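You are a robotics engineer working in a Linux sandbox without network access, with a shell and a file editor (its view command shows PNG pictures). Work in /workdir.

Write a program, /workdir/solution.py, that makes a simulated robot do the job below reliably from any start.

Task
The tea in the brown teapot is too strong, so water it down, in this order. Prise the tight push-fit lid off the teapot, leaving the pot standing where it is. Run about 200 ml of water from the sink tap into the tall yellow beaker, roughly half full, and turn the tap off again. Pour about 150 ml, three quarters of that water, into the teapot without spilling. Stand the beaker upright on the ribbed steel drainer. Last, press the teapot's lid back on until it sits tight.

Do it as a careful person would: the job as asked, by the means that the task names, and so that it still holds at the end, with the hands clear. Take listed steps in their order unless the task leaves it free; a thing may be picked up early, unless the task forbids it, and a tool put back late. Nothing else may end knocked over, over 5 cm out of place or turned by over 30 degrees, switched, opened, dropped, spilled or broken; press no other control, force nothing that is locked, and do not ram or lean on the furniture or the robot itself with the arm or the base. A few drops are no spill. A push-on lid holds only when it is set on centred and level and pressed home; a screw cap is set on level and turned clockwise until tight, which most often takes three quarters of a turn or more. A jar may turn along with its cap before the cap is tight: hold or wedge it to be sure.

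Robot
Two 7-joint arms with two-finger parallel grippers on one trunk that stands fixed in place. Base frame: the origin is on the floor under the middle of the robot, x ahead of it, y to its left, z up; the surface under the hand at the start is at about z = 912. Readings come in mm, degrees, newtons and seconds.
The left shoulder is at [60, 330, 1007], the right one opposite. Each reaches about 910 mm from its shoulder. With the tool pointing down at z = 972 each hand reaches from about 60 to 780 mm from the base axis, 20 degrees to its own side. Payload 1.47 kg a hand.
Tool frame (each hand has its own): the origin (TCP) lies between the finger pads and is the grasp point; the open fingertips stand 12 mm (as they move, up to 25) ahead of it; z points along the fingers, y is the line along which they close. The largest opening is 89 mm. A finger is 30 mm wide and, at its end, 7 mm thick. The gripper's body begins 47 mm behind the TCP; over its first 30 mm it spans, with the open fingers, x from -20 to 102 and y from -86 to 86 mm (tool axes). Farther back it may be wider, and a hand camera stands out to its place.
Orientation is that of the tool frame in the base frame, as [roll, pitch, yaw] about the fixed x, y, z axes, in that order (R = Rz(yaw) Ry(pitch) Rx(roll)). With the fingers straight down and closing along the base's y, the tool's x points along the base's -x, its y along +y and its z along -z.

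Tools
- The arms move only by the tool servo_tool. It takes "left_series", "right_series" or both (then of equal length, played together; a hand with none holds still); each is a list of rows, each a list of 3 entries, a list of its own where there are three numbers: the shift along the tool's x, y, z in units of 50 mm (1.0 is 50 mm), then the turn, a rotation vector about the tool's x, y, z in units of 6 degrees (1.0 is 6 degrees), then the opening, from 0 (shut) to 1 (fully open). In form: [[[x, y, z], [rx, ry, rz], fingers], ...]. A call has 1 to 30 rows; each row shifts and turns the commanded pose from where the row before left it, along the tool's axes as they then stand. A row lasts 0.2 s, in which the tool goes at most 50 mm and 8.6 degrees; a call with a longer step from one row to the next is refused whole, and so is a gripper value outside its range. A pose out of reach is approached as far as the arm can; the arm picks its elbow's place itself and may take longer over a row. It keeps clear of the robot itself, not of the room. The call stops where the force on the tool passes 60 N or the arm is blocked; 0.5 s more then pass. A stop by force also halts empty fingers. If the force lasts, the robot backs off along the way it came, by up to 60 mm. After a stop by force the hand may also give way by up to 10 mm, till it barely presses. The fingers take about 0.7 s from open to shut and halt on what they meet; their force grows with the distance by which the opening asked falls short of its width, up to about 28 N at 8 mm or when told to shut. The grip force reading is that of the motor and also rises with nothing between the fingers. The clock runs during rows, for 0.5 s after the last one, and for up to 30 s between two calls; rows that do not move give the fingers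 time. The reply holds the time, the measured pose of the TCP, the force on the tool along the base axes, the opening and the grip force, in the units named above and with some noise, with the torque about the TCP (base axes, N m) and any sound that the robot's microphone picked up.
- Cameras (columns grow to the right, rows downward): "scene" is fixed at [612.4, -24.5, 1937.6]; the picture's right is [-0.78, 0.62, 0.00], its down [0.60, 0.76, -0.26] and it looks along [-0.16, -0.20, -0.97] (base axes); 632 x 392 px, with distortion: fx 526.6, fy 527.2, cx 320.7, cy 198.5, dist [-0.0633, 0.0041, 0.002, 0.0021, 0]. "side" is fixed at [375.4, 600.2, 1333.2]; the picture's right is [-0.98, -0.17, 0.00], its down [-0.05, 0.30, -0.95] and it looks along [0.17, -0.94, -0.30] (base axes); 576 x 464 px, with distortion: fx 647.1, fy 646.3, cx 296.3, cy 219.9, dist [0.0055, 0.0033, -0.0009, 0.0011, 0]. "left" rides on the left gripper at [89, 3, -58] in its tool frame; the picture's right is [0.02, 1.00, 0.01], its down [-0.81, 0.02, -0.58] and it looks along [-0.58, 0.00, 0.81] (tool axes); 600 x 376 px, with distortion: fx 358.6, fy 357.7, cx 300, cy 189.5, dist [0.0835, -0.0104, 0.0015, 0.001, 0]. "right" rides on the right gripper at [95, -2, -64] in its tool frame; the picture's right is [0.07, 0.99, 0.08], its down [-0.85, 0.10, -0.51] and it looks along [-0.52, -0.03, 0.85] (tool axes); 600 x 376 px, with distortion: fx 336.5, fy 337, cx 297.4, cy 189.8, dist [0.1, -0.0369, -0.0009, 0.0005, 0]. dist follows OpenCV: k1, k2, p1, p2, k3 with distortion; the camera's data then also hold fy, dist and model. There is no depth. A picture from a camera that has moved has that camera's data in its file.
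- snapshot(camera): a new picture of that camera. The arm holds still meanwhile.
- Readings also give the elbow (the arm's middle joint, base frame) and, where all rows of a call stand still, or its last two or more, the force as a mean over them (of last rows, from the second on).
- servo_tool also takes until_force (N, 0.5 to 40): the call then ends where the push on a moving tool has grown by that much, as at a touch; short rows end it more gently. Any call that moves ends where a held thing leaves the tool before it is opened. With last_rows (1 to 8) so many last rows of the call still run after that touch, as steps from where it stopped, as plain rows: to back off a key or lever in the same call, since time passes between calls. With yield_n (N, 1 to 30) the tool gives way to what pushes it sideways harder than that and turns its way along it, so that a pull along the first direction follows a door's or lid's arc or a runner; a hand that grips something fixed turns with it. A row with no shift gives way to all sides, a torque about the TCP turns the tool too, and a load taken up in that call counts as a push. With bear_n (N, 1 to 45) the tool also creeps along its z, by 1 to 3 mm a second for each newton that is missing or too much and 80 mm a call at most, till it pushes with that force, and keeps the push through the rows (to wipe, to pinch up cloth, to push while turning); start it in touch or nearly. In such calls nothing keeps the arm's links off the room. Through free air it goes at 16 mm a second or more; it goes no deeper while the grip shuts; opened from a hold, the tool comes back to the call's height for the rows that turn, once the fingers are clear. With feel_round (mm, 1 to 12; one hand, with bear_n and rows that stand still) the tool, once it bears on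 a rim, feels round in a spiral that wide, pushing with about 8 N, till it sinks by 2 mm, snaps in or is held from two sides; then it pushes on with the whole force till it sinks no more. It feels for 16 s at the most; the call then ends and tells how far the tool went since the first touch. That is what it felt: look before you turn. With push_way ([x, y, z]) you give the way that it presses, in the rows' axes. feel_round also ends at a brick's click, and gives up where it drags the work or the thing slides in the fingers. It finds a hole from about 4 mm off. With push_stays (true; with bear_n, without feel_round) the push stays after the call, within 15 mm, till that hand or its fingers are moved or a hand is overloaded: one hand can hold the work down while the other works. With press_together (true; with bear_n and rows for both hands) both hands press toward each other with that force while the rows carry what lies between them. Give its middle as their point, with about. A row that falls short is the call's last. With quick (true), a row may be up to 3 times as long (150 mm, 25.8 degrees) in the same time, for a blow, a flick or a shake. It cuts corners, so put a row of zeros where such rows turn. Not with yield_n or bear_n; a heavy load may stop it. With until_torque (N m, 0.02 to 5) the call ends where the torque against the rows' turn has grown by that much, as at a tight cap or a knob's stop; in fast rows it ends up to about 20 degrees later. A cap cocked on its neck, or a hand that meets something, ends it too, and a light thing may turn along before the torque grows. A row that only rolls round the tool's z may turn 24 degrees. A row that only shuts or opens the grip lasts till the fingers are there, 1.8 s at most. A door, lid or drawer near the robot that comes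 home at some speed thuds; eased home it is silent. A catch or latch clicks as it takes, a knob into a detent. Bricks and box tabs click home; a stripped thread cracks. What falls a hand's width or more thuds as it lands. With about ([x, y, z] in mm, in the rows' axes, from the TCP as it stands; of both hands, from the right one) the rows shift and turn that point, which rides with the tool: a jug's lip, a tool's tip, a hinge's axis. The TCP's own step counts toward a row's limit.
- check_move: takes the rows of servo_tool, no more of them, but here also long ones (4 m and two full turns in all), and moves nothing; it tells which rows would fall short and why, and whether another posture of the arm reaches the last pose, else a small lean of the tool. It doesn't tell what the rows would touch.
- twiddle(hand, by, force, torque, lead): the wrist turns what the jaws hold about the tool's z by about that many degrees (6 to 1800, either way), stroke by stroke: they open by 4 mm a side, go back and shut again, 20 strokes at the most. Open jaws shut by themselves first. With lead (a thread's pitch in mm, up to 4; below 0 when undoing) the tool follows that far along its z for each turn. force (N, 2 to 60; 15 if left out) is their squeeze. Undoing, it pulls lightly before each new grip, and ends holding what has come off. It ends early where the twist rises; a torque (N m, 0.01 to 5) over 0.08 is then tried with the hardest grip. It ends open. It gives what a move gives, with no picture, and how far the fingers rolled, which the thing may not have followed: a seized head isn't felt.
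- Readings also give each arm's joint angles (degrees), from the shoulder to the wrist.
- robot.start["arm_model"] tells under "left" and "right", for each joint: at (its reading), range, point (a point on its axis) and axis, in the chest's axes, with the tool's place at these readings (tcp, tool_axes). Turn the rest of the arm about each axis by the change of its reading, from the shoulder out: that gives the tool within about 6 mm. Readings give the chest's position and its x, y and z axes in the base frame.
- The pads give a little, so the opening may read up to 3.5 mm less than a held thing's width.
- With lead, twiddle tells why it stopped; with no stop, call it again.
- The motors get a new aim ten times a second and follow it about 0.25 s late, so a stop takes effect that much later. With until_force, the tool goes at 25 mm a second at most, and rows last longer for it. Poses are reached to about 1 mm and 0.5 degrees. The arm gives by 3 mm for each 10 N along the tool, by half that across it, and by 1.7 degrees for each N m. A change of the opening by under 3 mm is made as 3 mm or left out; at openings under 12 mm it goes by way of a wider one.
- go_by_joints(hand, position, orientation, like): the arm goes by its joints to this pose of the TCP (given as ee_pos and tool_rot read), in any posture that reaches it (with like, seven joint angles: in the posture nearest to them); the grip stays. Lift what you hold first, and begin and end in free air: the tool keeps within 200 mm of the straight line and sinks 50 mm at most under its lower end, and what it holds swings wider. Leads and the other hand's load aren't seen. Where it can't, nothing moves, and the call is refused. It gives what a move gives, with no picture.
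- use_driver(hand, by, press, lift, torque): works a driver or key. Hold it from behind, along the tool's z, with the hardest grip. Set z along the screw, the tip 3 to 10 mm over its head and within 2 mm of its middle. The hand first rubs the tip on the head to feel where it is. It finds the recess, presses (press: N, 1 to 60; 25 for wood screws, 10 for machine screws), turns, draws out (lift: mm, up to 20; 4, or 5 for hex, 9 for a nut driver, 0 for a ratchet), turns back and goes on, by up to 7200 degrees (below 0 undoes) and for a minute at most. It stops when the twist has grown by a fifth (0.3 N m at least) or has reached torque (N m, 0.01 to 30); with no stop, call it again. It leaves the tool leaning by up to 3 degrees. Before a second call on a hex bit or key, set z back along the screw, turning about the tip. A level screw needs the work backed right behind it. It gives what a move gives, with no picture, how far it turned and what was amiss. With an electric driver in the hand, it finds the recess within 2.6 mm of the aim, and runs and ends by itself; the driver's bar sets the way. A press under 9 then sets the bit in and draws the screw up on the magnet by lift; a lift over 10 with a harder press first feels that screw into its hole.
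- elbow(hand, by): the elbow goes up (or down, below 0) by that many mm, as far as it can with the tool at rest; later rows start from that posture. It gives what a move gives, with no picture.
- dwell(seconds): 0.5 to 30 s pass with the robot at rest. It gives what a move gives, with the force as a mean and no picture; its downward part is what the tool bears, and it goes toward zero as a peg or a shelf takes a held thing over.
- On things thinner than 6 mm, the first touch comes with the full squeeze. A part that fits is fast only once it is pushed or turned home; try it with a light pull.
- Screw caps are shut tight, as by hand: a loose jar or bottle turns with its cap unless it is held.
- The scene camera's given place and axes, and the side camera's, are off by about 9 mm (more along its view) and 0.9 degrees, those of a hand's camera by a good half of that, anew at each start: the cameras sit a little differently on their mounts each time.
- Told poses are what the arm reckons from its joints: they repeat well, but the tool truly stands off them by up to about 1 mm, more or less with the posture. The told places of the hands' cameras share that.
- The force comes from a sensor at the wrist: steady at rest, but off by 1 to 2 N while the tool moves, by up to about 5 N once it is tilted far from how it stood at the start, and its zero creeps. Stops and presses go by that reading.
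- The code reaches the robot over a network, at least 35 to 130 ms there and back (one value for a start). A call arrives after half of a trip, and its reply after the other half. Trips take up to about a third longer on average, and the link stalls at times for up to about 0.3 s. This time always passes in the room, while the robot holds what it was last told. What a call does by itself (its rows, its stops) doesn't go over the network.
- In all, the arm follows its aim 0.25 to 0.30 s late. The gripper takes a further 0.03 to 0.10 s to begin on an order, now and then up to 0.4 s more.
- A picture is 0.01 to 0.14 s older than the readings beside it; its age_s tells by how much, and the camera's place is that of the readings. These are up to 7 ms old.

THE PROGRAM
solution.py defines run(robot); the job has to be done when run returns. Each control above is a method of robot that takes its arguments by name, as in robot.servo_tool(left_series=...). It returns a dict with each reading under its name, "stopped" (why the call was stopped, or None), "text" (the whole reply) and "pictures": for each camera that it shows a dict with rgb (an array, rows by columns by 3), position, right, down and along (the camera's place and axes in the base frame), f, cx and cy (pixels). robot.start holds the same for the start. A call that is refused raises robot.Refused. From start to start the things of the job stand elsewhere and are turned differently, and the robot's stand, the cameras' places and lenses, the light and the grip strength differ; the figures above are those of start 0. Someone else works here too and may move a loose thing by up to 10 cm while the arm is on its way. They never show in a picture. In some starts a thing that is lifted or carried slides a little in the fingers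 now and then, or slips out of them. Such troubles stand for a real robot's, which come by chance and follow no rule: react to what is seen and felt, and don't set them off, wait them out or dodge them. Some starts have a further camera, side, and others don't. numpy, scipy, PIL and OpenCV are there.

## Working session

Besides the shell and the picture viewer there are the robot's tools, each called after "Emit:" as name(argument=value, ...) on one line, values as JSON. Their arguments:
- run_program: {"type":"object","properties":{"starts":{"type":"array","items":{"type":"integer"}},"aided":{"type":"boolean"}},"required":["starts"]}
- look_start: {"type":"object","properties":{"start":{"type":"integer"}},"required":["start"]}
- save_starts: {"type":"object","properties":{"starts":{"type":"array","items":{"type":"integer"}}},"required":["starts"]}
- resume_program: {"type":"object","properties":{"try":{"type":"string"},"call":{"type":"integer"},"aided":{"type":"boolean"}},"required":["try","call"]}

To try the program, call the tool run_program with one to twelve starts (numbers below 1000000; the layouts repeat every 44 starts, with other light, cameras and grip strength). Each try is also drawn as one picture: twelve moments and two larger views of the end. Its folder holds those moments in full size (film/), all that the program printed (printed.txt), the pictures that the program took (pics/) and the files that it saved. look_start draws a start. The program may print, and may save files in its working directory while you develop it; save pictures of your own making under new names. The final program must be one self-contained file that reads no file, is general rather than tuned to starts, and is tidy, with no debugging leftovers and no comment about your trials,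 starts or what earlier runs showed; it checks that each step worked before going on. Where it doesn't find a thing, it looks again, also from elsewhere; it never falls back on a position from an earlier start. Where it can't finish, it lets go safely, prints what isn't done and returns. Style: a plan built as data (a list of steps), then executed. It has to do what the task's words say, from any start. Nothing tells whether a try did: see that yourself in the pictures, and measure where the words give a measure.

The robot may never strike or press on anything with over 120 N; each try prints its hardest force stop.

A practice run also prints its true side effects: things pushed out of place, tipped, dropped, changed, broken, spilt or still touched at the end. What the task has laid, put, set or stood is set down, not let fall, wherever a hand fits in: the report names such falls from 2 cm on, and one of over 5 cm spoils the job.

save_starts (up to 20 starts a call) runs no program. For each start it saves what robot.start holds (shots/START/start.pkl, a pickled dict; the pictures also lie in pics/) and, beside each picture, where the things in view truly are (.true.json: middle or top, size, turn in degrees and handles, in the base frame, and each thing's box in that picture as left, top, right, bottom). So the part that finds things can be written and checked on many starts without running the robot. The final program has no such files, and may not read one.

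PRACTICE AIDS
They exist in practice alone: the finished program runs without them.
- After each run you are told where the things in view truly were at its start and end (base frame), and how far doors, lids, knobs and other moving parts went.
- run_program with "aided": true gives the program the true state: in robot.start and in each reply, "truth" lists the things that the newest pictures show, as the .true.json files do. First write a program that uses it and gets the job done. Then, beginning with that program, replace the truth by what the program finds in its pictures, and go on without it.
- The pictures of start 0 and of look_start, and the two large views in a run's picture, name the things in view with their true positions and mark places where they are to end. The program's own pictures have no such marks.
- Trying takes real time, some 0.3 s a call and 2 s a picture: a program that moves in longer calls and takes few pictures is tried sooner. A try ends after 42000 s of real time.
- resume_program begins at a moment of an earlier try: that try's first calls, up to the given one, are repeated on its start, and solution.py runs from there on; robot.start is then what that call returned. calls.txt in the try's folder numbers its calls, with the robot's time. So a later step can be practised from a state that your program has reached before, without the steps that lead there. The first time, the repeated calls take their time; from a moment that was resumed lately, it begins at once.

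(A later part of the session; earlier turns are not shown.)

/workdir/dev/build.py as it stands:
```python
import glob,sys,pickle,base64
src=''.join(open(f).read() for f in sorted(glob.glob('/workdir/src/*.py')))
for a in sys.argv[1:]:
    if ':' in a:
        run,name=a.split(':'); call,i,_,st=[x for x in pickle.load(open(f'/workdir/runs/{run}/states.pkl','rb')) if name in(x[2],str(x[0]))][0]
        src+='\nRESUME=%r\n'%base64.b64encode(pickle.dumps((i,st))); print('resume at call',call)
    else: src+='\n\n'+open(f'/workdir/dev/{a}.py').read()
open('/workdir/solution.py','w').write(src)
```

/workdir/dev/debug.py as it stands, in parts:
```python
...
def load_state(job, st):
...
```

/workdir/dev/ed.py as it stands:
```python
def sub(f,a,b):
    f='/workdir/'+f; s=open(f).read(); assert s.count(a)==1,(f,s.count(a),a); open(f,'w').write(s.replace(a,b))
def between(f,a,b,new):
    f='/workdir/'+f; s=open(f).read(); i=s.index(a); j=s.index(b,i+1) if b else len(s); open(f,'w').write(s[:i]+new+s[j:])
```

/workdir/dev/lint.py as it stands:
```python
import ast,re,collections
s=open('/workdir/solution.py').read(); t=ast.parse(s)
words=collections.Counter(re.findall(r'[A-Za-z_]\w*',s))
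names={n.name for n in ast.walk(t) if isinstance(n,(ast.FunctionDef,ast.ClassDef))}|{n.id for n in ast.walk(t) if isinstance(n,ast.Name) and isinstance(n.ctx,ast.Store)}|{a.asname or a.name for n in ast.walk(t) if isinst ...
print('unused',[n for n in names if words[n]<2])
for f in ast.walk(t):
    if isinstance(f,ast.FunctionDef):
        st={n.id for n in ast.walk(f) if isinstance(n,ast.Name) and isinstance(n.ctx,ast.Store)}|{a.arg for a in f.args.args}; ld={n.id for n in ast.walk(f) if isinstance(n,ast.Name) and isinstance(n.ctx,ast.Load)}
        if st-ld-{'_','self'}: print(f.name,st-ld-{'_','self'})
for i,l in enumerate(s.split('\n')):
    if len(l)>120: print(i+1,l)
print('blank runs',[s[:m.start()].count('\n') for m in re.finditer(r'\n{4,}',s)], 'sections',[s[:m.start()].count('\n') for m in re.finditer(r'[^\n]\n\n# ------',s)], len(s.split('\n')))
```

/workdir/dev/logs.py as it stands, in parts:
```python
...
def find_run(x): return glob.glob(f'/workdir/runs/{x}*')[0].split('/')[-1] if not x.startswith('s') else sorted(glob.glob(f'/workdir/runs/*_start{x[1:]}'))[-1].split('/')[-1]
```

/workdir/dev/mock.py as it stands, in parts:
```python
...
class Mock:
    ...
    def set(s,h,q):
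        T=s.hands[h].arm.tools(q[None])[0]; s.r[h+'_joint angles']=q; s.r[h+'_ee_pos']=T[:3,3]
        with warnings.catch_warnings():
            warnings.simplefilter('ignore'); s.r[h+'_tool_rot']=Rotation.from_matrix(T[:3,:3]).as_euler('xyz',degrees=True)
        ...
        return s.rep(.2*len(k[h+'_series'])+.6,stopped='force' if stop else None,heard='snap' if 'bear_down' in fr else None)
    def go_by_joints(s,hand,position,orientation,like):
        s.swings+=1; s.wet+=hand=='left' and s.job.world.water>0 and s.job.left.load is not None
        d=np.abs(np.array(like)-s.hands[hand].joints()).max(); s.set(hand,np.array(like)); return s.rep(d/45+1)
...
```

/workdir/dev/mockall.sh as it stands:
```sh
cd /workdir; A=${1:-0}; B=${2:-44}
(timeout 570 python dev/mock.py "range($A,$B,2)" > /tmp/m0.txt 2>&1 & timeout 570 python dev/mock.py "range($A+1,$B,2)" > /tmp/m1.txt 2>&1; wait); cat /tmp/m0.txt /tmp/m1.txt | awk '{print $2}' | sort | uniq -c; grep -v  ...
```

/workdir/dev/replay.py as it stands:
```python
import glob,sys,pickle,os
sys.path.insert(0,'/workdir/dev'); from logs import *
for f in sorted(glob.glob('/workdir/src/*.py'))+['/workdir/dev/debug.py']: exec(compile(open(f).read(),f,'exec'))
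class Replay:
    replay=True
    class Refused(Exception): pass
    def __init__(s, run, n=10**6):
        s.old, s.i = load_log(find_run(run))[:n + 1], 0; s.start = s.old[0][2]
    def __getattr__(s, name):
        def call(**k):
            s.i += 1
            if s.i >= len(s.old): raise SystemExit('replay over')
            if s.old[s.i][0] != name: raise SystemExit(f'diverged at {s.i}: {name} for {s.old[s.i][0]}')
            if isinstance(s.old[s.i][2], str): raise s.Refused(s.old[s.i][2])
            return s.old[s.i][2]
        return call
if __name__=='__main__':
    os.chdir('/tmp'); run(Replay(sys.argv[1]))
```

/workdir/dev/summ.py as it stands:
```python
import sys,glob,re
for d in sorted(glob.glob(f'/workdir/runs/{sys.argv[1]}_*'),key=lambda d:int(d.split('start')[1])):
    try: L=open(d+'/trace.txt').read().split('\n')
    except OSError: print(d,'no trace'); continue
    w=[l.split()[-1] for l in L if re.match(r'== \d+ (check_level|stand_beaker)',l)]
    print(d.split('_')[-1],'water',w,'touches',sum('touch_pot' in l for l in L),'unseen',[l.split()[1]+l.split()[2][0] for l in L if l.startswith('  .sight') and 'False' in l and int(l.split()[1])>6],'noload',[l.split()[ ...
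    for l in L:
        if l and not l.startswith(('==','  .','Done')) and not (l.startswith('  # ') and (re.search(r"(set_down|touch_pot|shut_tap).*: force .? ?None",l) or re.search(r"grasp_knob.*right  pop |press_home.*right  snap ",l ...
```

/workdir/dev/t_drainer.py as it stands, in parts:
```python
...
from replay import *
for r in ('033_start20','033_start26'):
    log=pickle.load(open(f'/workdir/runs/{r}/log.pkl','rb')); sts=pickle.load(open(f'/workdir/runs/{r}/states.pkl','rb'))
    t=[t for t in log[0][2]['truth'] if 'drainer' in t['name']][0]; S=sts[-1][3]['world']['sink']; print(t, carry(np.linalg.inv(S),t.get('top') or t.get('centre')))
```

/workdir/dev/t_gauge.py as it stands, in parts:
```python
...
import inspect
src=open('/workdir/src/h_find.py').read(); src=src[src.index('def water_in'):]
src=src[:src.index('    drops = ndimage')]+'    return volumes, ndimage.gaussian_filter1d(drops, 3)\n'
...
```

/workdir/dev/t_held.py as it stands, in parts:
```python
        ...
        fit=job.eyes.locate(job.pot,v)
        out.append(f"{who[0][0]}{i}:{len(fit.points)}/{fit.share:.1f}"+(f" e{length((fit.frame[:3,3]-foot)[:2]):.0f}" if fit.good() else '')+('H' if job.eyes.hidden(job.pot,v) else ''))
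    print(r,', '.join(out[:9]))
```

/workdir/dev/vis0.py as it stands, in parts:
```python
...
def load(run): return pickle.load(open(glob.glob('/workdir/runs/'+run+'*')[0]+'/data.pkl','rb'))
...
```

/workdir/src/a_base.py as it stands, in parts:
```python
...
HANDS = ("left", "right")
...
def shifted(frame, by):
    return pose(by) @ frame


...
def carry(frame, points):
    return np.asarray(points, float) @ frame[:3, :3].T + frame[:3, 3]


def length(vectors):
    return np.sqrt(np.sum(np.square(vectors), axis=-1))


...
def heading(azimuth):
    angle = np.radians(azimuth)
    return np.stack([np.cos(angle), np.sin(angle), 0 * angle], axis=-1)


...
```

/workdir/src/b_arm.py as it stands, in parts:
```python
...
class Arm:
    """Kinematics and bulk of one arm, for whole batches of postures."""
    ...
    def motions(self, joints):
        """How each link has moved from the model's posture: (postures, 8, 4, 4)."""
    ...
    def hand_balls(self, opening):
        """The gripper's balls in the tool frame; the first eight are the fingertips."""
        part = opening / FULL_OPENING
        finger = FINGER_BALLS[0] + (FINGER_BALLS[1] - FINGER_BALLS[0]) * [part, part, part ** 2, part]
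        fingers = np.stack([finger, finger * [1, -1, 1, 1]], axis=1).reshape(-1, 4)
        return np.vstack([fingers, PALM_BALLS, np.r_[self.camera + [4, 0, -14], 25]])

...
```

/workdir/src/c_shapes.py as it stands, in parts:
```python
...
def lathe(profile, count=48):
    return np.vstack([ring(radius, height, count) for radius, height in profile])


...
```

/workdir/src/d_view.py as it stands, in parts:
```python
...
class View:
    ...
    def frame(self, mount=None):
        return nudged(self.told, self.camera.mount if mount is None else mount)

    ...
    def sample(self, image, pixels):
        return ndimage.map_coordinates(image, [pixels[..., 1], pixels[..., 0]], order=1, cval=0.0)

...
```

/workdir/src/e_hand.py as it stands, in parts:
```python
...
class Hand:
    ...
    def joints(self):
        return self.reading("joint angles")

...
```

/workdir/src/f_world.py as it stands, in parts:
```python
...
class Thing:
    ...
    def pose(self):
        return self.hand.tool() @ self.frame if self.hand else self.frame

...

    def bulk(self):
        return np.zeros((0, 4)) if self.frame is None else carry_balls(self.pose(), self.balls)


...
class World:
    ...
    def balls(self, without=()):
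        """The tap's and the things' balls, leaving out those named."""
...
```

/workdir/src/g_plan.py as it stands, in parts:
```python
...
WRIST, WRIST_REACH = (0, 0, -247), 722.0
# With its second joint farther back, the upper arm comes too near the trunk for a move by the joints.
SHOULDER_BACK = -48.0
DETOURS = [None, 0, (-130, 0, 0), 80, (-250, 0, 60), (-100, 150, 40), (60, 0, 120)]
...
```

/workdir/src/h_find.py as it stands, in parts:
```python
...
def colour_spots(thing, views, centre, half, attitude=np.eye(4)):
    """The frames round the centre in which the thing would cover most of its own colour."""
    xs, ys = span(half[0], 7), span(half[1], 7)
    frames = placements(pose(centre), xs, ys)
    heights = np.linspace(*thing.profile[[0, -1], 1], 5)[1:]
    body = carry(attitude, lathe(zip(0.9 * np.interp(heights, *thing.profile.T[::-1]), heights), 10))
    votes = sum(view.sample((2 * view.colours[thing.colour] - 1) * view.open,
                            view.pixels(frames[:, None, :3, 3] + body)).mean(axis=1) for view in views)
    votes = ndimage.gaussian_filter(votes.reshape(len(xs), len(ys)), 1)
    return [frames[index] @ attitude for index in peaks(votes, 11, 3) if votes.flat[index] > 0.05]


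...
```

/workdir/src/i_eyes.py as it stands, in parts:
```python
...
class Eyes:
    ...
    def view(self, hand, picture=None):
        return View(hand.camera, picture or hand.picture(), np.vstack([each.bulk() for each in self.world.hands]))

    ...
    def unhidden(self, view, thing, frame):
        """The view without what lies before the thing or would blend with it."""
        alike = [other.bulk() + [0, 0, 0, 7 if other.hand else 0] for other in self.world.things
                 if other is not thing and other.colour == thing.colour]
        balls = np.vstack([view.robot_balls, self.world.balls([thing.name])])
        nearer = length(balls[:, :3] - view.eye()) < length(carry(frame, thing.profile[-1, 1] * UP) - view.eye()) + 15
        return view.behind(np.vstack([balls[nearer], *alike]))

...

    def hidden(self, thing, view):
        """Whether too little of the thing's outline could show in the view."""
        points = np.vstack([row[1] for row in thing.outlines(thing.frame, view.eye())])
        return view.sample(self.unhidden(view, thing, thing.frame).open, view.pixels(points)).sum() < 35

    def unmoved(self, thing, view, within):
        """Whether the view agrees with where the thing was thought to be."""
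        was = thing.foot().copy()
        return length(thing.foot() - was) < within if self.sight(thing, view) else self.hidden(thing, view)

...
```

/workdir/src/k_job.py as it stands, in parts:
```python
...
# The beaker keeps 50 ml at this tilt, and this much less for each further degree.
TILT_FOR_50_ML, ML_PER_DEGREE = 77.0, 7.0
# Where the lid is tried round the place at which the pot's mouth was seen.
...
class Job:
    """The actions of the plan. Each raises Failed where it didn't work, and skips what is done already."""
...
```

View /tmp/a.png

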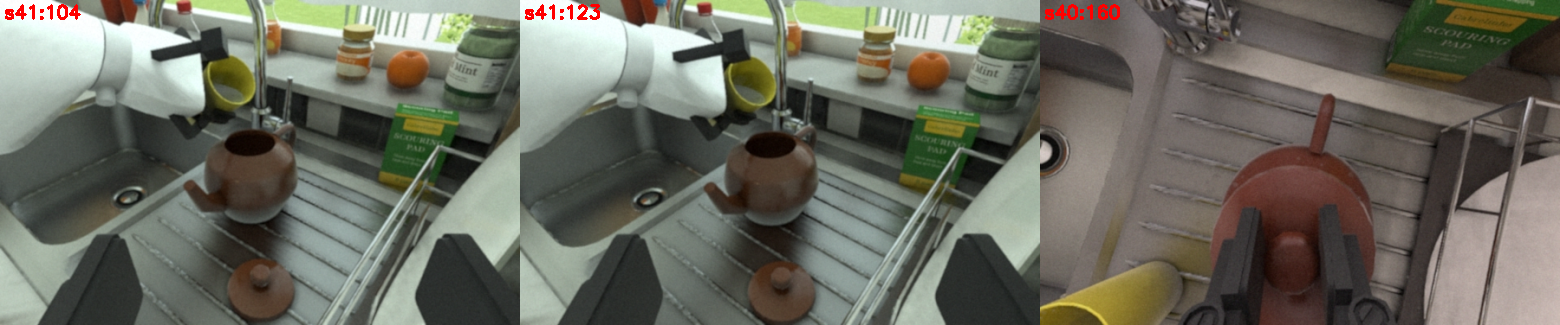

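```bash
cd /workdir && cat > /tmp/e.py <<'EOF'
from ed import *
sub('src/f_world.py','''    def bulk(self):
        return np.zeros((0, 4)) if''','''    def body(self):
        """Points just under the thing's skin, in its own frame."""
        heights = np.linspace(*self.profile[[0, -1], 1], 5)[1:]
        return lathe(zip(0.9 * np.interp(heights, *self.profile.T[::-1]), heights), 10)

    def bulk(self):
        return np.zeros((0, 4)) if''')
between('src/h_find.py','    heights = np.linspace(*thing.profile','    votes = sum(view.sample((2','''    body = carry(attitude, thing.body())
''')
between('src/i_eyes.py','    def hidden(self','    def unmoved(','''    def may_be_there(self, thing, view):
        """Whether the view has the thing's colour wherever the thing should show."""
        pixels = view.pixels(carry(thing.frame, thing.body()))
        in_sight = view.sample(self.unhidden(view, thing, thing.frame).open, pixels)
        return in_sight @ (view.sample(view.colours[thing.colour], pixels) < 0.4) < 3 + 0.25 * in_sight.sum()

''')
sub('src/i_eyes.py','self.hidden(thing, view)','self.may_be_there(thing, view)')
sub('dev/t_held.py','job.eyes.hidden','job.eyes.may_be_there')
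EOF
PYTHONPATH=dev python /tmp/e.py
cat > dev/t_there.py <<'EOF'
import sys; sys.path.insert(0,'/workdir/dev')
from replay import *
for r,name,calls in (('035_start41','pot',(98,104,123)),('035_start40','pot',(160,162)),('033_start20','beaker',(38,40)),('032_start20','pot',(106,109)),('032_start28','beaker',(46,)),('032_start30','beaker',(43,))):
    rp=Replay(r); job=Job(rp); sts=pickle.load(open(f'/workdir/runs/{find_run(r)}/states.pkl','rb'))
    for i in calls:
        for t in job.world.things: t.hand=None
        job.left.load=job.right.load=None
        st=[s for s in sts if s[0]<i][-1]; load_state(job,copy.deepcopy(st[3])); [job.link.readings.update(x[2]) for x in rp.old[:i+1] if not isinstance(x[2],str)]; rep=rp.old[i][2]
        (c,p),=rep['pictures'].items(); v=job.eyes.view(getattr(job,c),p); th=getattr(job,name); F=th.frame; out=[]
        for d in (0,20,40,70):
            n=0
            for a in range(0,360,45): th.frame=shifted(F,d*heading(a)); n+=job.eyes.may_be_there(th,v)
            out.append(int(n))
        th.frame=F; px=v.pixels(carry(F,th.body())); s=v.sample(job.eyes.unhidden(v,th,F).open,px)
        print(r,i,out,round(s@(v.sample(v.colours[th.colour],px)<0.4)),round(s.sum()))
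EOF
python dev/t_there.py
cat > dev/postures2.py <<'EOF'
import sys; sys.path.insert(0,'/workdir/dev')
from replay import *
rows=[]
for d in sorted(glob.glob('/workdir/runs/0[2-9]*/log.pkl')):
    log=pickle.load(open(d,'rb')); s=log[0][2]
    if 'arm_model' not in s: continue
    chest=pose(s["chest position"], np.array(s["chest axes"]).T); A={h:Arm(s['arm_model'][h],chest,np.array([92,0,-60.])) for h in HANDS}
    for i,(n,k,r,w) in enumerate(log):
        if n=='go_by_joints' and not isinstance(r,str):
            h=k['hand']; like=np.array(k['like']); e=np.abs(r[h+'_joint angles']-like).max(); a=A[h]; hb=a.hand_balls(89); c,rad=a.balls(like[None],hb); c=c[0]; car=np.r_[a.carriers,[8]*len(hb)]
            p,q=np.nonzero(car[:,None]+3<=car); g=length(c[p]-c[q])-rad[p]-rad[q]; el=carry(a.motions(like[None])[0,3],a.points[3])*[1,1 if h=='left' else -1,1]
            rows.append((e,*el,g.min(),*like))
R=np.array(rows); np.set_printoptions(precision=0)
print(R[R[:,0]>12]); G=R[R[:,0]<=12]; print(len(G)); print(G[np.argsort(G[:,1])[:12]])
EOF
python dev/postures2.py
```

```text
035_start41 98 [8, 8, 4, 0] 6 40
035_start41 104 [8, 8, 4, 1] 6 40
035_start41 123 [8, 8, 4, 0] 5 40
035_start40 160 [8, 6, 3, 2] 0 1
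035_start40 162 [8, 6, 2, 2] 0 4
033_start20 38 [8, 5, 3, 1] 0 40
033_start20 40 [0, 0, 0, 1] 26 40
032_start20 106 [8, 6, 5, 3] 0 8
032_start20 109 [8, 5, 2, 1] 0 6
032_start28 46 [0, 0, 1, 2] 29 40
032_start30 43 [0, 0, 0, 1] 32 40
[[  13.  137.  440. 1273.   40.  -58.   17.    7.   64.   62.   61.  -10.]
 [  40.  160.   80. 1133.   39. -103.  -71.   50.   83.   11.   91.   51.]
 [  26.  129.   80. 1153.   40.  -95.  -66.   59.  114.  108.  -44.  -74.]
 [  46.   32.   92. 1184.   40.  109.   56. -108.   62.   54.   78.  -38.]
 [ 122. -145.  202. 1181.   40.  -29.  -64.   16.  139.   71.   63.  -60.]
 [ 121. -168.  218. 1163.   40.  -23.  -68.   17.  139.   65.   61.  -52.]
 [  83. -139.  390. 1221.   37.    9.  -52.  -33.  115.  -75.   21.   44.]
 [  19. -186.  328. 1175.   40.   -9.  -63.  -45.  128. -140.  -53.  103.]
 [  17. -200.  385. 1142.   40.    3.  -69.  -56.  137. -144.  -60.   95.]
 [ 122. -145.  202. 1181.   40.  -29.  -64.   16.  139.   71.   63.  -60.]
 [  26.  -28.  434. 1272.   39.   39.  -36.  -29.  115.  -39.   27.   33.]
 [ 136.  -62.  468. 1241.   40.   45.  -48.  -14.  123.   16.   60.   19.]]
406
[[   9. -187.  339. 1173.   40.   -8.  -62.  -52.  135. -136.  -62.   92.]
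 [   9. -163.  300. 1203.   40.  -18.  -55.  -48.  133. -129.  -64.   88.]
 [   1. -130.  373. 1232.   40.   -1.  -45.  -60.  135.   52.   90. -104.]
 [   1. -129.  207. 1202.   40.  -27.  -58.   29.  142.  -78.   15.  -12.]
 [   2. -123.  389. 1235.   40.    7.  -47.  -46.  136. -109.  -35.   72.]
 [   3. -122.  253. 1230.   40.  -31.  -50.  -31.  116. -129.  -49.  107.]
 [   3. -115.  359. 1246.   38.   -4.  -42.  -53.  148. -118.  -66.   64.]
 [   3. -114.  380. 1244.   40.    5.  -45.  -40.  134. -130.  -59.   92.]
 [   1. -105.  368. 1252.   38.   -2.  -39.  -59.  145. -119.  -70.   62.]
 [   1. -102.  236. 1238.   39.  -18.  -45.   50.  136.   16.    4.   16.]
 [   2. -101.  396. 1249.   37.   10.  -42.  -46.  138. -103.  -29.   52.]
 [   0.  -99.  380. 1253.   38.   23.  -44.   18.  152.   91.   36. -115.]]
```

```bash
cd /workdir && cat > /tmp/p.py <<'EOF'
import sys; sys.path.insert(0,'/workdir/dev')
from replay import *
np.set_printoptions(precision=0)
for r,i in (('035_start41',132),('033_start24',105),('033_start26',2),('032_start28',2)):
    log=pickle.load(open(f'/workdir/runs/{r}/log.pkl','rb')); n,k,rep,w=log[i]; h=k['hand']; prev=[x[2] for x in log[:i] if not isinstance(x[2],str) and h+'_joint angles' in x[2]][-1]
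    print(r,np.array(prev[h+'_joint angles']),np.array(prev[h+'_ee_pos']),'->',np.array(k['like']),np.array(k['position']),np.array(k['orientation']),'got',np.array(rep[h+'_joint angles']),rep['t']-prev['t']); print('   ',rep['text'][:200].replace('\n',' | '))
    print('   next',[(x[0],np.array(x[1].get('like',0))) for x in log[i+1:i+3]])
EOF
python /tmp/p.py
```

```text
035_start41 [ 36. -32. -19.  90. -13. 101.   3.] [ 382. -338. 1315.] -> [ 45. -48. -14. 123.  16.  60.  19.] [ 354. -124. 1294.] [-136.  -29.   -2.] got [ 122.  -44.  -35.   88.  139.  -77. -117.] 5.5
    t: 222.3 | left_ee_pos: [676.6, -44.7, 1140.8] | left_tool_rot: [177.8, -74.2, -27.9] | left_contact_force: [-0.1, 0.6, -2.0] | left_ft_torque: [0.03, 0.05, -0.08] | left_grip_width: 67.1 | left_grasp_force: 28.6
   next [('servo_tool', array(0)), ('snapshot', array(0))]
033_start24 [  5. -41. -19. 104. -36.  59.  16.] [ 391. -573. 1412.] -> [  9. -52. -33. 115. -75.  21.  44.] [ 347. -639. 1482.] [  5. -84. 137.] got [ -74.  -25.   -2.   94. -107.  -40.  115.] 2.6999999999999886
    t: 158.5 | left_ee_pos: [537.3, -143.5, 1138.0] | left_tool_rot: [-179.9, -73.7, -59.9] | left_contact_force: [-1.1, 1.2, -2.3] | left_ft_torque: [-0.02, -0.03, 0.05] | left_grip_width: 68.4 | left_grasp_force: 2
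   next [('go_by_joints', array([ -52.,  -37.,  -16.,  105., -118.,  -44.,  111.])), ('go_by_joints', array([ -31.,  -50.,  -31.,  116., -129.,  -49.,  107.]))]
033_start26 [   6.  -17.    8.   82.   34.   93. -101.] [ 399.   88. 1347.] -> [-29. -64.  16. 139.  71.  63. -60.] [ 397.  193. 1281.] [-180.  -68.  -35.] got [  94.  -54.  -21.  117.  119.  -58. -139.] 3.8000000000000003
    t: 6.2 | left_ee_pos: [396.9, 192.8, 1281.5] | left_tool_rot: [-179.7, -68.6, -35.5] | left_contact_force: [0.4, 0.0, -0.4] | left_ft_torque: [-0.05, -0.03, -0.04] | left_grip_width: 88.9 | left_grasp_force: 0.1 | 
   next [('servo_tool', array(0)), ('snapshot', array(0))]
032_start28 [  3. -24.  16.  92.  29.  88. -96.] [ 374.   70. 1308.] -> [-23. -68.  17. 139.  65.  61. -52.] [ 369.  164. 1281.] [-180.  -66.  -35.] got [  92.  -49.  -17.  116.  123.  -60. -135.] 3.8000000000000003
    t: 5.7 | left_ee_pos: [369.1, 164.1, 1280.5] | left_tool_rot: [179.3, -66.1, -34.3] | left_contact_force: [-0.3, -0.2, 0.2] | left_ft_torque: [0.03, 0.0, 0.05] | left_grip_width: 88.8 | left_grasp_force: 0.1 | left
   next [('servo_tool', array(0)), ('snapshot', array(0))]
```

```bash
cd /workdir && cat > /tmp/e.py <<'EOF'
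from ed import *
sub('src/g_plan.py','SHOULDER_BACK = -48.0','SHOULDER_BACK = -40.0')
sub('src/g_plan.py','# With its second joint farther back, the upper arm comes too near the trunk for a move by the joints.','# Moves by the joints keep the upper arm from leaning back farther than this.')
sub('src/k_job.py','= 77.0, 7.0','= 77.6, 7.0')
EOF
PYTHONPATH=dev python /tmp/e.py; python - <<'EOF'
import glob,json,collections,pickle
c=collections.Counter()
for d in glob.glob('/workdir/runs/03*/log.pkl'):
    seen=set()
    for n,k,r,w in pickle.load(open(d,'rb'))[:20]:
        for t in (r.get('truth') or []) if not isinstance(r,str) else []:
            if t['name'] in('teapot','teapot lid','yellow beaker'): seen.add((t['name'],tuple(t['size'])))
    c.update(seen)
print(c)
EOF
bash dev/mockall.sh | cut -c1-150
```

```text
Counter({('teapot', (254.0, 149.0, 122.0)): 45, ('yellow beaker', (74.0, 70.0, 125.0)): 45, ('teapot lid', (86.0, 86.0, 34.0)): 45})
     44 ok
```

```bash
cd /workdir && python dev/build.py; python dev/lint.py; python dev/build.py debug; python -c "print([(s,s%44) for s in (1012,1057,1102,1147,1193,1238,1283,1328,1374,1420,1465,1510)])"
```

```text
unused []
blank runs [] sections [] 1995
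[(1012, 0), (1057, 1), (1102, 2), (1147, 3), (1193, 5), (1238, 6), (1283, 7), (1328, 8), (1374, 10), (1420, 12), (1465, 13), (1510, 14)]
```

Emit:
run_program(starts=[1012,1057,1102,1147,1193,1238,1283,1328,1374,1420,1465,1510], aided=true)

```text
start 1012: the program ran to its end; ended at 224 s after 140 calls; force stops 0; side effects: none; picture: runs/036_start1012/film.png
truly, at the start (base frame, mm): teapot middle [615.0, -184.0, 973.0], turned -90.0 degrees; yellow beaker middle [404.0, -196.0, 974.0], turned 179.0 degrees; sink drainer top [567.0, -274.0, 912.0], turned -97.0 degrees; sink tap spout middle [752.0, -49.0, 1165.0], turned to -52.0 degrees (shut 0.0, open 60.0); teapot lid middle [615.0, -186.0, 1048.0], turned -90.0 degrees; dinner plate middle [549.0, -464.0, 1053.0], turned -97.0 degrees; washing up liquid bottle cap middle [835.0, 51.0, 1155.0], turned -81.0 degrees; dinner plate middle [544.0, -503.0, 1042.0], turned -97.0 degrees; hand wash bottle cap middle [836.0, 225.0, 1160.0], turned -87.0 degrees; steel side plate middle [539.0, -543.0, 1032.0], turned -97.0 degrees; washing up liquid bottle middle [837.0, 50.0, 1038.0], turned -81.0 degrees
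truly, at the end (base frame, mm): teapot middle [615.0, -184.0, 973.0], turned -90.0 degrees; yellow beaker middle [441.0, -111.0, 974.0], turned 140.0 degrees; sink drainer top [567.0, -274.0, 912.0], turned -97.0 degrees; dinner plate middle [549.0, -464.0, 1053.0], turned -97.0 degrees; dinner plate middle [544.0, -503.0, 1042.0], turned -97.0 degrees; steel side plate middle [539.0, -543.0, 1032.0], turned -97.0 degrees; teapot lid middle [615.0, -186.0, 1048.0], turned -90.0 degrees; dinner plate middle [534.0, -589.0, 1052.0], turned -97.0 degrees; steel side plate middle [530.0, -622.0, 1016.0], turned -97.0 degrees
truly, parts that move: sink tap spout turns from 0 (shut) to 60 (open) degrees: -52 at the start, -52 to -52 on the way, -52 at the end; sink tap lever turns from 0 (shut) to 40 (open) degrees: 0 at the start, 0 to 6.6 on the way, 0 at the end

start 1057: the program ran to its end; ended at 250 s after 164 calls; force stops 0; side effects: none; picture: runs/036_start1057/film.png
truly, at the start (base frame, mm): teapot middle [617.0, -188.0, 964.0], turned -6.0 degrees; yellow beaker middle [606.0, -53.0, 966.0], turned 63.0 degrees; sink tap spout middle [793.0, 33.0, 1156.0], turned to -52.0 degrees (shut 0.0, open 60.0); teapot lid middle [619.0, -188.0, 1039.0], turned -6.0 degrees; dinner plate middle [596.0, -386.0, 1044.0], turned -96.0 degrees; dinner plate middle [592.0, -425.0, 1034.0], turned -96.0 degrees; steel side plate middle [588.0, -465.0, 1023.0], turned -96.0 degrees; dinner plate middle [583.0, -511.0, 1043.0], turned -96.0 degrees
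truly, at the end (base frame, mm): teapot middle [617.0, -188.0, 964.0], turned -6.0 degrees; yellow beaker middle [729.0, -66.0, 966.0], turned 78.0 degrees; dinner plate middle [596.0, -386.0, 1044.0], turned -96.0 degrees; dinner plate middle [592.0, -425.0, 1034.0], turned -96.0 degrees; steel side plate middle [588.0, -465.0, 1023.0], turned -96.0 degrees; dinner plate middle [583.0, -511.0, 1043.0], turned -96.0 degrees; teapot lid middle [619.0, -189.0, 1039.0], turned -6.0 degrees
truly, parts that move: sink tap spout turns from 0 (shut) to 60 (open) degrees: -52 at the start, -52 to -52 on the way, -52 at the end; sink tap lever turns from 0 (shut) to 40 (open) degrees: 0 at the start, 0 to 7 on the way, -0 at the end

start 1102: the program ran to its end; ended at 282 s after 164 calls; force stops 0; side effects: steel basin was pushed out of place; picture: runs/036_start1102/film.png
truly, at the start (base frame, mm): teapot middle [583.0, -207.0, 970.0], turned -5.0 degrees; yellow beaker middle [495.0, -44.0, 971.0], turned 143.0 degrees; teapot lid middle [585.0, -207.0, 1045.0], turned -5.0 degrees; dinner plate middle [565.0, -405.0, 1050.0], turned -95.0 degrees; dinner plate middle [561.0, -444.0, 1040.0], turned -95.0 degrees; steel side plate middle [558.0, -484.0, 1029.0], turned -95.0 degrees; sink tap spout middle [752.0, 18.0, 1162.0], turned to -52.0 degrees (shut 0.0, open 60.0)
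truly, at the end (base frame, mm): teapot middle [582.0, -206.0, 970.0], turned -5.0 degrees; yellow beaker middle [466.0, -62.0, 971.0], turned 147.0 degrees; dinner plate middle [532.0, -439.0, 1046.0], turned -139.0 degrees; dinner plate middle [548.0, -480.0, 1039.0], turned -87.0 degrees; teapot lid middle [584.0, -206.0, 1045.0], turned -35.0 degrees; steel side plate middle [550.0, -520.0, 1029.0], turned -87.0 degrees; dinner plate middle [553.0, -566.0, 1049.0], turned -87.0 degrees
truly, parts that move: sink tap spout turns from 0 (shut) to 60 (open) degrees: -52 at the start, -52 to -52 on the way, -52 at the end; sink tap lever turns from 0 (shut) to 40 (open) degrees: 0 at the start, 0 to 5.6 on the way, -0 at the end

start 1147: the program ran to its end; ended at 240 s after 148 calls; force stops 0; side effects: none; picture: runs/036_start1147/film.png
truly, at the start (base frame, mm): teapot middle [527.0, -192.0, 960.0], turned 7.0 degrees; yellow beaker middle [547.0, -27.0, 962.0], turned -162.0 degrees; sink drainer top [619.0, -139.0, 899.0], turned -83.0 degrees; teapot lid middle [529.0, -191.0, 1035.0], turned 7.0 degrees
truly, at the end (base frame, mm): teapot middle [526.0, -192.0, 960.0], turned 7.0 degrees; yellow beaker middle [509.0, -12.0, 962.0], turned -154.0 degrees; sink drainer top [619.0, -139.0, 899.0], turned -83.0 degrees; teapot lid middle [529.0, -191.0, 1035.0], turned -53.0 degrees; dinner plate middle [646.0, -329.0, 1040.0], turned -84.0 degrees; dinner plate middle [650.0, -368.0, 1030.0], turned -83.0 degrees; steel side plate middle [655.0, -408.0, 1019.0], turned -83.0 degrees; dinner plate middle [660.0, -454.0, 1039.0], turned -84.0 degrees
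truly, parts that move: sink tap spout turns from 0 (shut) to 60 (open) degrees: -52 at the start, -52 to -52 on the way, -52 at the end; sink tap lever turns from 0 (shut) to 40 (open) degrees: 0 at the start, 0 to 6.1 on the way, -0 at the end

start 1193: the program ran to its end; ended at 244 s after 147 calls; force stops 0; side effects: none; picture: runs/036_start1193/film.png
truly, at the start (base frame, mm): teapot middle [553.0, -66.0, 968.0], turned 87.0 degrees; yellow beaker middle [743.0, 22.0, 969.0], turned 138.0 degrees; sink drainer top [687.0, -154.0, 907.0], turned -83.0 degrees; teapot lid middle [553.0, -63.0, 1043.0], turned 87.0 degrees
truly, at the end (base frame, mm): teapot middle [553.0, -66.0, 968.0], turned 87.0 degrees; yellow beaker middle [747.0, -5.0, 969.0], turned 126.0 degrees; sink drainer top [687.0, -154.0, 907.0], turned -83.0 degrees; dinner plate middle [714.0, -343.0, 1048.0], turned -83.0 degrees; teapot lid middle [553.0, -63.0, 1043.0], turned 87.0 degrees; dinner plate middle [719.0, -382.0, 1037.0], turned -83.0 degrees
truly, parts that move: sink tap spout turns from 0 (shut) to 60 (open) degrees: -52 at the start, -52 to -52 on the way, -52 at the end; sink tap lever turns from 0 (shut) to 40 (open) degrees: 0 at the start, 0 to 6.9 on the way, 0 at the end

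start 1238: the program ran to its end; ended at 225 s after 142 calls; force stops 0; side effects: none; picture: runs/036_start1238/film.png
truly, at the start (base frame, mm): teapot middle [511.0, -134.0, 974.0], turned 3.0 degrees; yellow beaker middle [711.0, 32.0, 975.0], turned -129.0 degrees; sink drainer top [626.0, -121.0, 913.0], turned -86.0 degrees; teapot lid middle [513.0, -134.0, 1049.0], turned 3.0 degrees; dinner plate middle [645.0, -311.0, 1054.0], turned -86.0 degrees; dinner plate middle [648.0, -351.0, 1043.0], turned -86.0 degrees; sink tap spout middle [765.0, 136.0, 1166.0], turned to -52.0 degrees (shut 0.0, open 60.0); steel side plate middle [651.0, -390.0, 1033.0], turned -86.0 degrees; dinner plate middle [654.0, -436.0, 1053.0], turned -86.0 degrees
truly, at the end (base frame, mm): teapot middle [509.0, -136.0, 974.0], turned 3.0 degrees; yellow beaker middle [697.0, -17.0, 975.0], turned -166.0 degrees; sink drainer top [626.0, -121.0, 913.0], turned -86.0 degrees; teapot lid middle [512.0, -136.0, 1049.0], turned -27.0 degrees; dinner plate middle [645.0, -311.0, 1054.0], turned -86.0 degrees; dinner plate middle [648.0, -351.0, 1043.0], turned -86.0 degrees; dinner plate middle [654.0, -436.0, 1053.0], turned -86.0 degrees; steel side plate middle [651.0, -390.0, 1033.0], turned -86.0 degrees
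truly, parts that move: sink tap spout turns from 0 (shut) to 60 (open) degrees: -52 at the start, -52 to -52 on the way, -52 at the end; sink tap lever turns from 0 (shut) to 40 (open) degrees: 0 at the start, 0 to 6.4 on the way, -0 at the end

start 1283: the program ran to its end; ended at 243 s after 148 calls; force stops 0; side effects: none; picture: runs/036_start1283/film.png
truly, at the start (base frame, mm): teapot middle [677.0, -203.0, 974.0], turned -179.0 degrees; yellow beaker middle [582.0, -26.0, 975.0], turned 76.0 degrees; sink drainer top [629.0, -204.0, 913.0], turned -90.0 degrees; teapot lid middle [674.0, -203.0, 1049.0], turned -179.0 degrees; dinner plate middle [634.0, -395.0, 1054.0], turned -90.0 degrees; dinner plate middle [634.0, -435.0, 1043.0], turned -90.0 degrees
truly, at the end (base frame, mm): teapot middle [676.0, -200.0, 974.0], turned -179.0 degrees; yellow beaker middle [483.0, -274.0, 975.0], turned 72.0 degrees; sink drainer top [629.0, -204.0, 913.0], turned -90.0 degrees; dinner plate middle [634.0, -395.0, 1054.0], turned -90.0 degrees; dinner plate middle [634.0, -435.0, 1043.0], turned -90.0 degrees; steel side plate middle [634.0, -475.0, 1033.0], turned -90.0 degrees; dinner plate middle [635.0, -521.0, 1053.0], turned -90.0 degrees; teapot lid middle [674.0, -200.0, 1049.0], turned -180.0 degrees
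truly, parts that move: sink tap spout turns from 0 (shut) to 60 (open) degrees: -52 at the start, -52 to -52 on the way, -52 at the end; sink tap lever turns from 0 (shut) to 40 (open) degrees: 0 at the start, 0 to 5.4 on the way, -0 at the end

start 1328: the program ran to its end; ended at 257 s after 156 calls; force stops 0; side effects: none; picture: runs/036_start1328/film.png
truly, at the start (base frame, mm): teapot middle [598.0, -81.0, 960.0], turned -95.0 degrees; yellow beaker middle [392.0, -8.0, 961.0], turned 42.0 degrees; sink drainer top [583.0, -151.0, 899.0], turned -85.0 degrees; dinner plate middle [605.0, -341.0, 1040.0], turned -85.0 degrees; teapot lid middle [597.0, -83.0, 1035.0], turned -95.0 degrees; dinner plate middle [608.0, -381.0, 1030.0], turned -85.0 degrees; sink tap spout middle [718.0, 107.0, 1152.0], turned to -52.0 degrees (shut 0.0, open 60.0); steel side plate middle [612.0, -420.0, 1019.0], turned -85.0 degrees; dinner plate middle [616.0, -466.0, 1039.0], turned -85.0 degrees
truly, at the end (base frame, mm): teapot middle [597.0, -77.0, 960.0], turned -95.0 degrees; yellow beaker middle [430.0, -20.0, 961.0], turned 50.0 degrees; dinner plate middle [605.0, -341.0, 1040.0], turned -85.0 degrees; dinner plate middle [608.0, -381.0, 1030.0], turned -85.0 degrees; steel side plate middle [612.0, -420.0, 1019.0], turned -85.0 degrees; dinner plate middle [616.0, -466.0, 1039.0], turned -85.0 degrees; steel side plate middle [619.0, -500.0, 1003.0], turned -85.0 degrees; washing up liquid bottle cap middle [770.0, 290.0, 1142.0], turned -45.0 degrees; hand wash bottle cap middle [771.0, 410.0, 1147.0], turned -85.0 degrees; teapot lid middle [597.0, -79.0, 1035.0], turned -95.0 degrees; sink tap spout middle [718.0, 107.0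, 1152.0], turned to -52.0 degrees (shut 0.0, open 60.0)
truly, parts that move: sink tap spout turns from 0 (shut) to 60 (open) degrees: -52 at the start, -52 to -52 on the way, -52 at the end; sink tap lever turns from 0 (shut) to 40 (open) degrees: 0 at the start, 0 to 5.2 on the way, 0 at the end

start 1374: the program ran to its end; ended at 272 s after 167 calls; force stops 0; side effects: none; picture: runs/036_start1374/film.png
truly, at the start (base frame, mm): teapot middle [579.0, -227.0, 964.0], turned 177.0 degrees; yellow beaker middle [418.0, -70.0, 965.0], turned -71.0 degrees; sink drainer top [559.0, -209.0, 902.0], turned -89.0 degrees; sink tap spout middle [712.0, 39.0, 1156.0], turned to -52.0 degrees (shut 0.0, open 60.0); teapot lid middle [577.0, -227.0, 1039.0], turned 177.0 degrees; washing up liquid bottle cap middle [764.0, 190.0, 1145.0], turned -121.0 degrees; dinner plate middle [567.0, -400.0, 1044.0], turned -89.0 degrees; dinner plate middle [568.0, -440.0, 1033.0], turned -89.0 degrees; sink tap lever middle [759.0, -78.0, 976.0], turned to 0.0 degrees (shut 0.0, open 40.0); steel side plate middle [569.0, -479.0, 1023.0], turned -89.0 degrees; washing up liquid bottle middle [764.0, 190.0, 1028.0], turned -121.0 degrees; dinner plate middle [570.0, -526.0, 1043.0], turned -89.0 degrees; hand wash bottle cap middle [774.0, 315.0, 1151.0], turned -119.0 degrees
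truly, at the end (base frame, mm): teapot middle [579.0, -228.0, 964.0], turned 177.0 degrees; yellow beaker middle [413.0, -72.0, 965.0], turned -54.0 degrees; sink drainer top [559.0, -209.0, 902.0], turned -89.0 degrees; dinner plate middle [567.0, -400.0, 1044.0], turned -89.0 degrees; dinner plate middle [568.0, -440.0, 1033.0], turned -89.0 degrees; teapot lid middle [576.0, -228.0, 1039.0], turned 177.0 degrees; steel side plate middle [569.0, -479.0, 1023.0], turned -89.0 degrees; dinner plate middle [570.0, -526.0, 1043.0], turned -89.0 degrees; hand wash bottle cap middle [774.0, 315.0, 1151.0], turned -119.0 degrees; red dish cloth middle [564.0, 601.0, 1013.0], its own corners [[477.0, 678.0, 1018.0], [505.0, 510.0, 1004.0], [637.0, 521.0, 996.0], [610.0, 703.0, 1002.0]], 100% lying open; washing up liquid bottle cap middle [764.0, 190.0, 1145.0], turned -121.0 degrees
truly, parts that move: sink tap spout turns from 0 (shut) to 60 (open) degrees: -52 at the start, -52 to -52 on the way, -52 at the end; sink tap lever turns from 0 (shut) to 40 (open) degrees: 0 at the start, 0 to 5.2 on the way, 0 at the end

start 1420: the program ran to its end; ended at 246 s after 148 calls; force stops 0; side effects: none; picture: runs/036_start1420/film.png
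truly, at the start (base frame, mm): teapot middle [510.0, -140.0, 974.0], turned 122.0 degrees; yellow beaker middle [731.0, -36.0, 975.0], turned 157.0 degrees; sink drainer top [599.0, -197.0, 913.0], turned -91.0 degrees; teapot lid middle [509.0, -138.0, 1049.0], turned 122.0 degrees; sink tap spout middle [760.0, 45.0, 1166.0], turned to -52.0 degrees (shut 0.0, open 60.0)
truly, at the end (base frame, mm): teapot middle [510.0, -140.0, 974.0], turned 122.0 degrees; yellow beaker middle [679.0, -59.0, 975.0], turned 109.0 degrees; sink drainer top [599.0, -197.0, 913.0], turned -91.0 degrees; dinner plate middle [600.0, -388.0, 1054.0], turned -91.0 degrees; dinner plate middle [599.0, -428.0, 1043.0], turned -91.0 degrees; teapot lid middle [509.0, -138.0, 1049.0], turned 153.0 degrees; steel side plate middle [598.0, -468.0, 1033.0], turned -91.0 degrees; dinner plate middle [597.0, -514.0, 1053.0], turned -91.0 degrees; steel side plate middle [597.0, -548.0, 1017.0], turned -91.0 degrees
truly, parts that move: sink tap spout turns from 0 (shut) to 60 (open) degrees: -52 at the start, -52 to -52 on the way, -52 at the end; sink tap lever turns from 0 (shut) to 40 (open) degrees: 0 at the start, 0 to 6.7 on the way, -0 at the end

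start 1465: the program ran to its end; ended at 249 s after 149 calls; force stops 0; side effects: none; picture: runs/036_start1465/film.png
truly, at the start (base frame, mm): teapot middle [574.0, -180.0, 960.0], turned -10.0 degrees; yellow beaker middle [634.0, -24.0, 961.0], turned 136.0 degrees; teapot lid middle [576.0, -180.0, 1035.0], turned -10.0 degrees; sink tap spout middle [781.0, 67.0, 1152.0], turned to -52.0 degrees (shut 0.0, open 60.0)
truly, at the end (base frame, mm): teapot middle [574.0, -181.0, 960.0], turned -10.0 degrees; yellow beaker middle [696.0, -38.0, 961.0], turned 140.0 degrees; dinner plate middle [610.0, -362.0, 1040.0], turned -93.0 degrees; dinner plate middle [608.0, -402.0, 1030.0], turned -93.0 degrees; teapot lid middle [576.0, -181.0, 1035.0], turned -10.0 degrees; dinner plate middle [604.0, -488.0, 1039.0], turned -93.0 degrees; steel side plate middle [606.0, -442.0, 1019.0], turned -93.0 degrees
truly, parts that move: sink tap spout turns from 0 (shut) to 60 (open) degrees: -52 at the start, -52 to -52 on the way, -52 at the end; sink tap lever turns from 0 (shut) to 40 (open) degrees: 0 at the start, 0 to 6.1 on the way, 0 at the end

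start 1510: the program ran to its end; ended at 235 s after 149 calls; force stops 0; side effects: none; picture: runs/036_start1510/film.png
truly, at the start (base frame, mm): teapot middle [616.0, -237.0, 966.0], turned -6.0 degrees; yellow beaker middle [470.0, -53.0, 968.0], turned 159.0 degrees; sink drainer top [583.0, -241.0, 905.0], turned -96.0 degrees; sink tap spout middle [763.0, -12.0, 1158.0], turned to -52.0 degrees (shut 0.0, open 60.0); teapot lid middle [618.0, -237.0, 1041.0], turned -6.0 degrees; washing up liquid bottle cap middle [850.0, 94.0, 1148.0], turned -108.0 degrees; dinner plate middle [568.0, -432.0, 1046.0], turned -96.0 degrees; dinner plate middle [564.0, -471.0, 1036.0], turned -96.0 degrees
truly, at the end (base frame, mm): teapot middle [616.0, -237.0, 966.0], turned -5.0 degrees; yellow beaker middle [552.0, -96.0, 968.0], turned 152.0 degrees; dinner plate middle [568.0, -432.0, 1046.0], turned -96.0 degrees; dinner plate middle [564.0, -471.0, 1036.0], turned -96.0 degrees; steel side plate middle [560.0, -511.0, 1025.0], turned -96.0 degrees; teapot lid middle [619.0, -237.0, 1041.0], turned 54.0 degrees; dinner plate middle [555.0, -557.0, 1045.0], turned -96.0 degrees; steel side plate middle [552.0, -590.0, 1009.0], turned -96.0 degrees
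truly, parts that move: sink tap spout turns from 0 (shut) to 60 (open) degrees: -52 at the start, -52 to -52 on the way, -52 at the end; sink tap lever turns from 0 (shut) to 40 (open) degrees: 0 at the start, 0 to 5.8 on the way, 0 at the end
```

```bash
cd /workdir && python dev/summ.py 036 2>&1 | tail -40; python dev/events.py 036 2>&1 | tail -60
```

```text
start1012 water ['199', '47'] touches 1 unseen [] noload [] nogauge 1
start1057 water ['199', '50'] touches 1 unseen ['13b', '15b'] noload [] nogauge 1
      look at the tap: the beaker was not found standing on the drainer
start1102 water ['206', '49'] touches 1 unseen [] noload [] nogauge 3
        # 91 ['push_lever_home'] servo_tool right stopped in row 28 (right hand): force  None [-2.4, -0.3, -0.7]
        #posture 109 [  -0.6  -37.8  -61.4  142.4 -119.1  -72.3   62.5] [-50.7, -55.4, -23.8, 156.5, 68.3, 93.1, -102.9]
start1147 water ['205', '54'] touches 1 unseen [] noload [] nogauge 2
        #posture 17 [ 53.7   0.5 -24.9  88.7 116.3 -23.8 -98.2] [44.5, 0.2, -15.3, 89.4, 114.6, -23.7, -96.6]
start1193 water ['198', '42'] touches 1 unseen [] noload [] nogauge 2
        #posture 10 [ 20.1   0.8  -5.4  78.1  71.4  26.7 -65.2] [30.5, 1.0, -15.8, 78.1, 71.5, 26.6, -65.2]
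        #posture 53 [ -3.3   4.9  17.9  81.3   4.3  60.4 -23.8] [2.0, 4.6, 12.0, 81.3, 5.2, 60.4, -24.4]
start1238 water ['200', '48'] touches 1 unseen [] noload [] nogauge 1
        #posture 37 [ 17.6   1.    5.3 125.7  11.6 -17.7 -11.4] [2.8, 1.1, 21.0, 125.4, 15.8, -17.6, -15.2]
        # 137 ['touch_pot'] servo_tool right stopped in row 6 (right hand): force l snap [0.3, 0.6, -1.4]
start1283 water ['206', '48'] touches 1 unseen [] noload [] nogauge 3
start1328 water ['202', '49'] touches 1 unseen [] noload [] nogauge 2
        #posture 9 [ 15.2 -30.3  37.  121.3 105.1  -7.3 -77.2] [12.6, -31.6, 38.6, 122.6, 100.6, -5.5, -71.4]
start1374 water ['199', '51'] touches 1 unseen [] noload [] nogauge 1
        #posture 5 [   7.4  -36.3    0.1  100.8 -124.2  -14.7   89.8] [8.0, -36.6, -0.9, 102.5, -118.4, -14.5, 83.4]
      run 200 ml of water into the beaker and turn the tap off: the beaker is not where it was
start1420 water ['196', '51'] touches 1 unseen ['93t', '96t', '99t'] noload [] nogauge 1
        #posture 128 [28.  -4.7 -9.2 77.3 16.8 63.1 24.3] [21.6, -4.8, -3.2, 77.3, 17.4, 63.3, 24.3]
        # 143 ['touch_pot'] servo_tool right stopped in row 9 (right hand): force l snap [-0.5, 0.0, -2.1]
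start1465 water ['201', '55'] touches 1 unseen [] noload [] nogauge 2
        #posture 19 [ 52.7   4.2 -41.3  84.7  87.6  34.9 -81.8] [46.5, 3.8, -34.5, 84.8, 87.1, 34.1, -82.1]
start1510 water ['198', '55'] touches 1 unseen [] noload [] nogauge 1
      run 200 ml of water into the beaker and turn the tap off: the beaker is not where it was
start1012
start1057
start1102
start1147
start1193
start1238 49:hold_under_tap:beaker slid[6, -1, 0]t1w66 92:reach:beaker slid[0, 0, 7]t2w66 107:pour:beaker slid[-3, -1, 1]t0w66 109:reach:beaker slid[1, -2, -3]t1w66
start1283
start1328 47:pick_beaker_up:beaker slid[6, 1, -2]t0w66 108:pour:beaker slid[2, -2, 1]t47w66
start1374 47:pick_beaker_up:beaker moved[-2, -90, 0]
start1420 42:pick_beaker_up:beaker moved[4, -1, 0]
start1465
start1510 42:pick_beaker_up:beaker moved[52, -17, 0]
```

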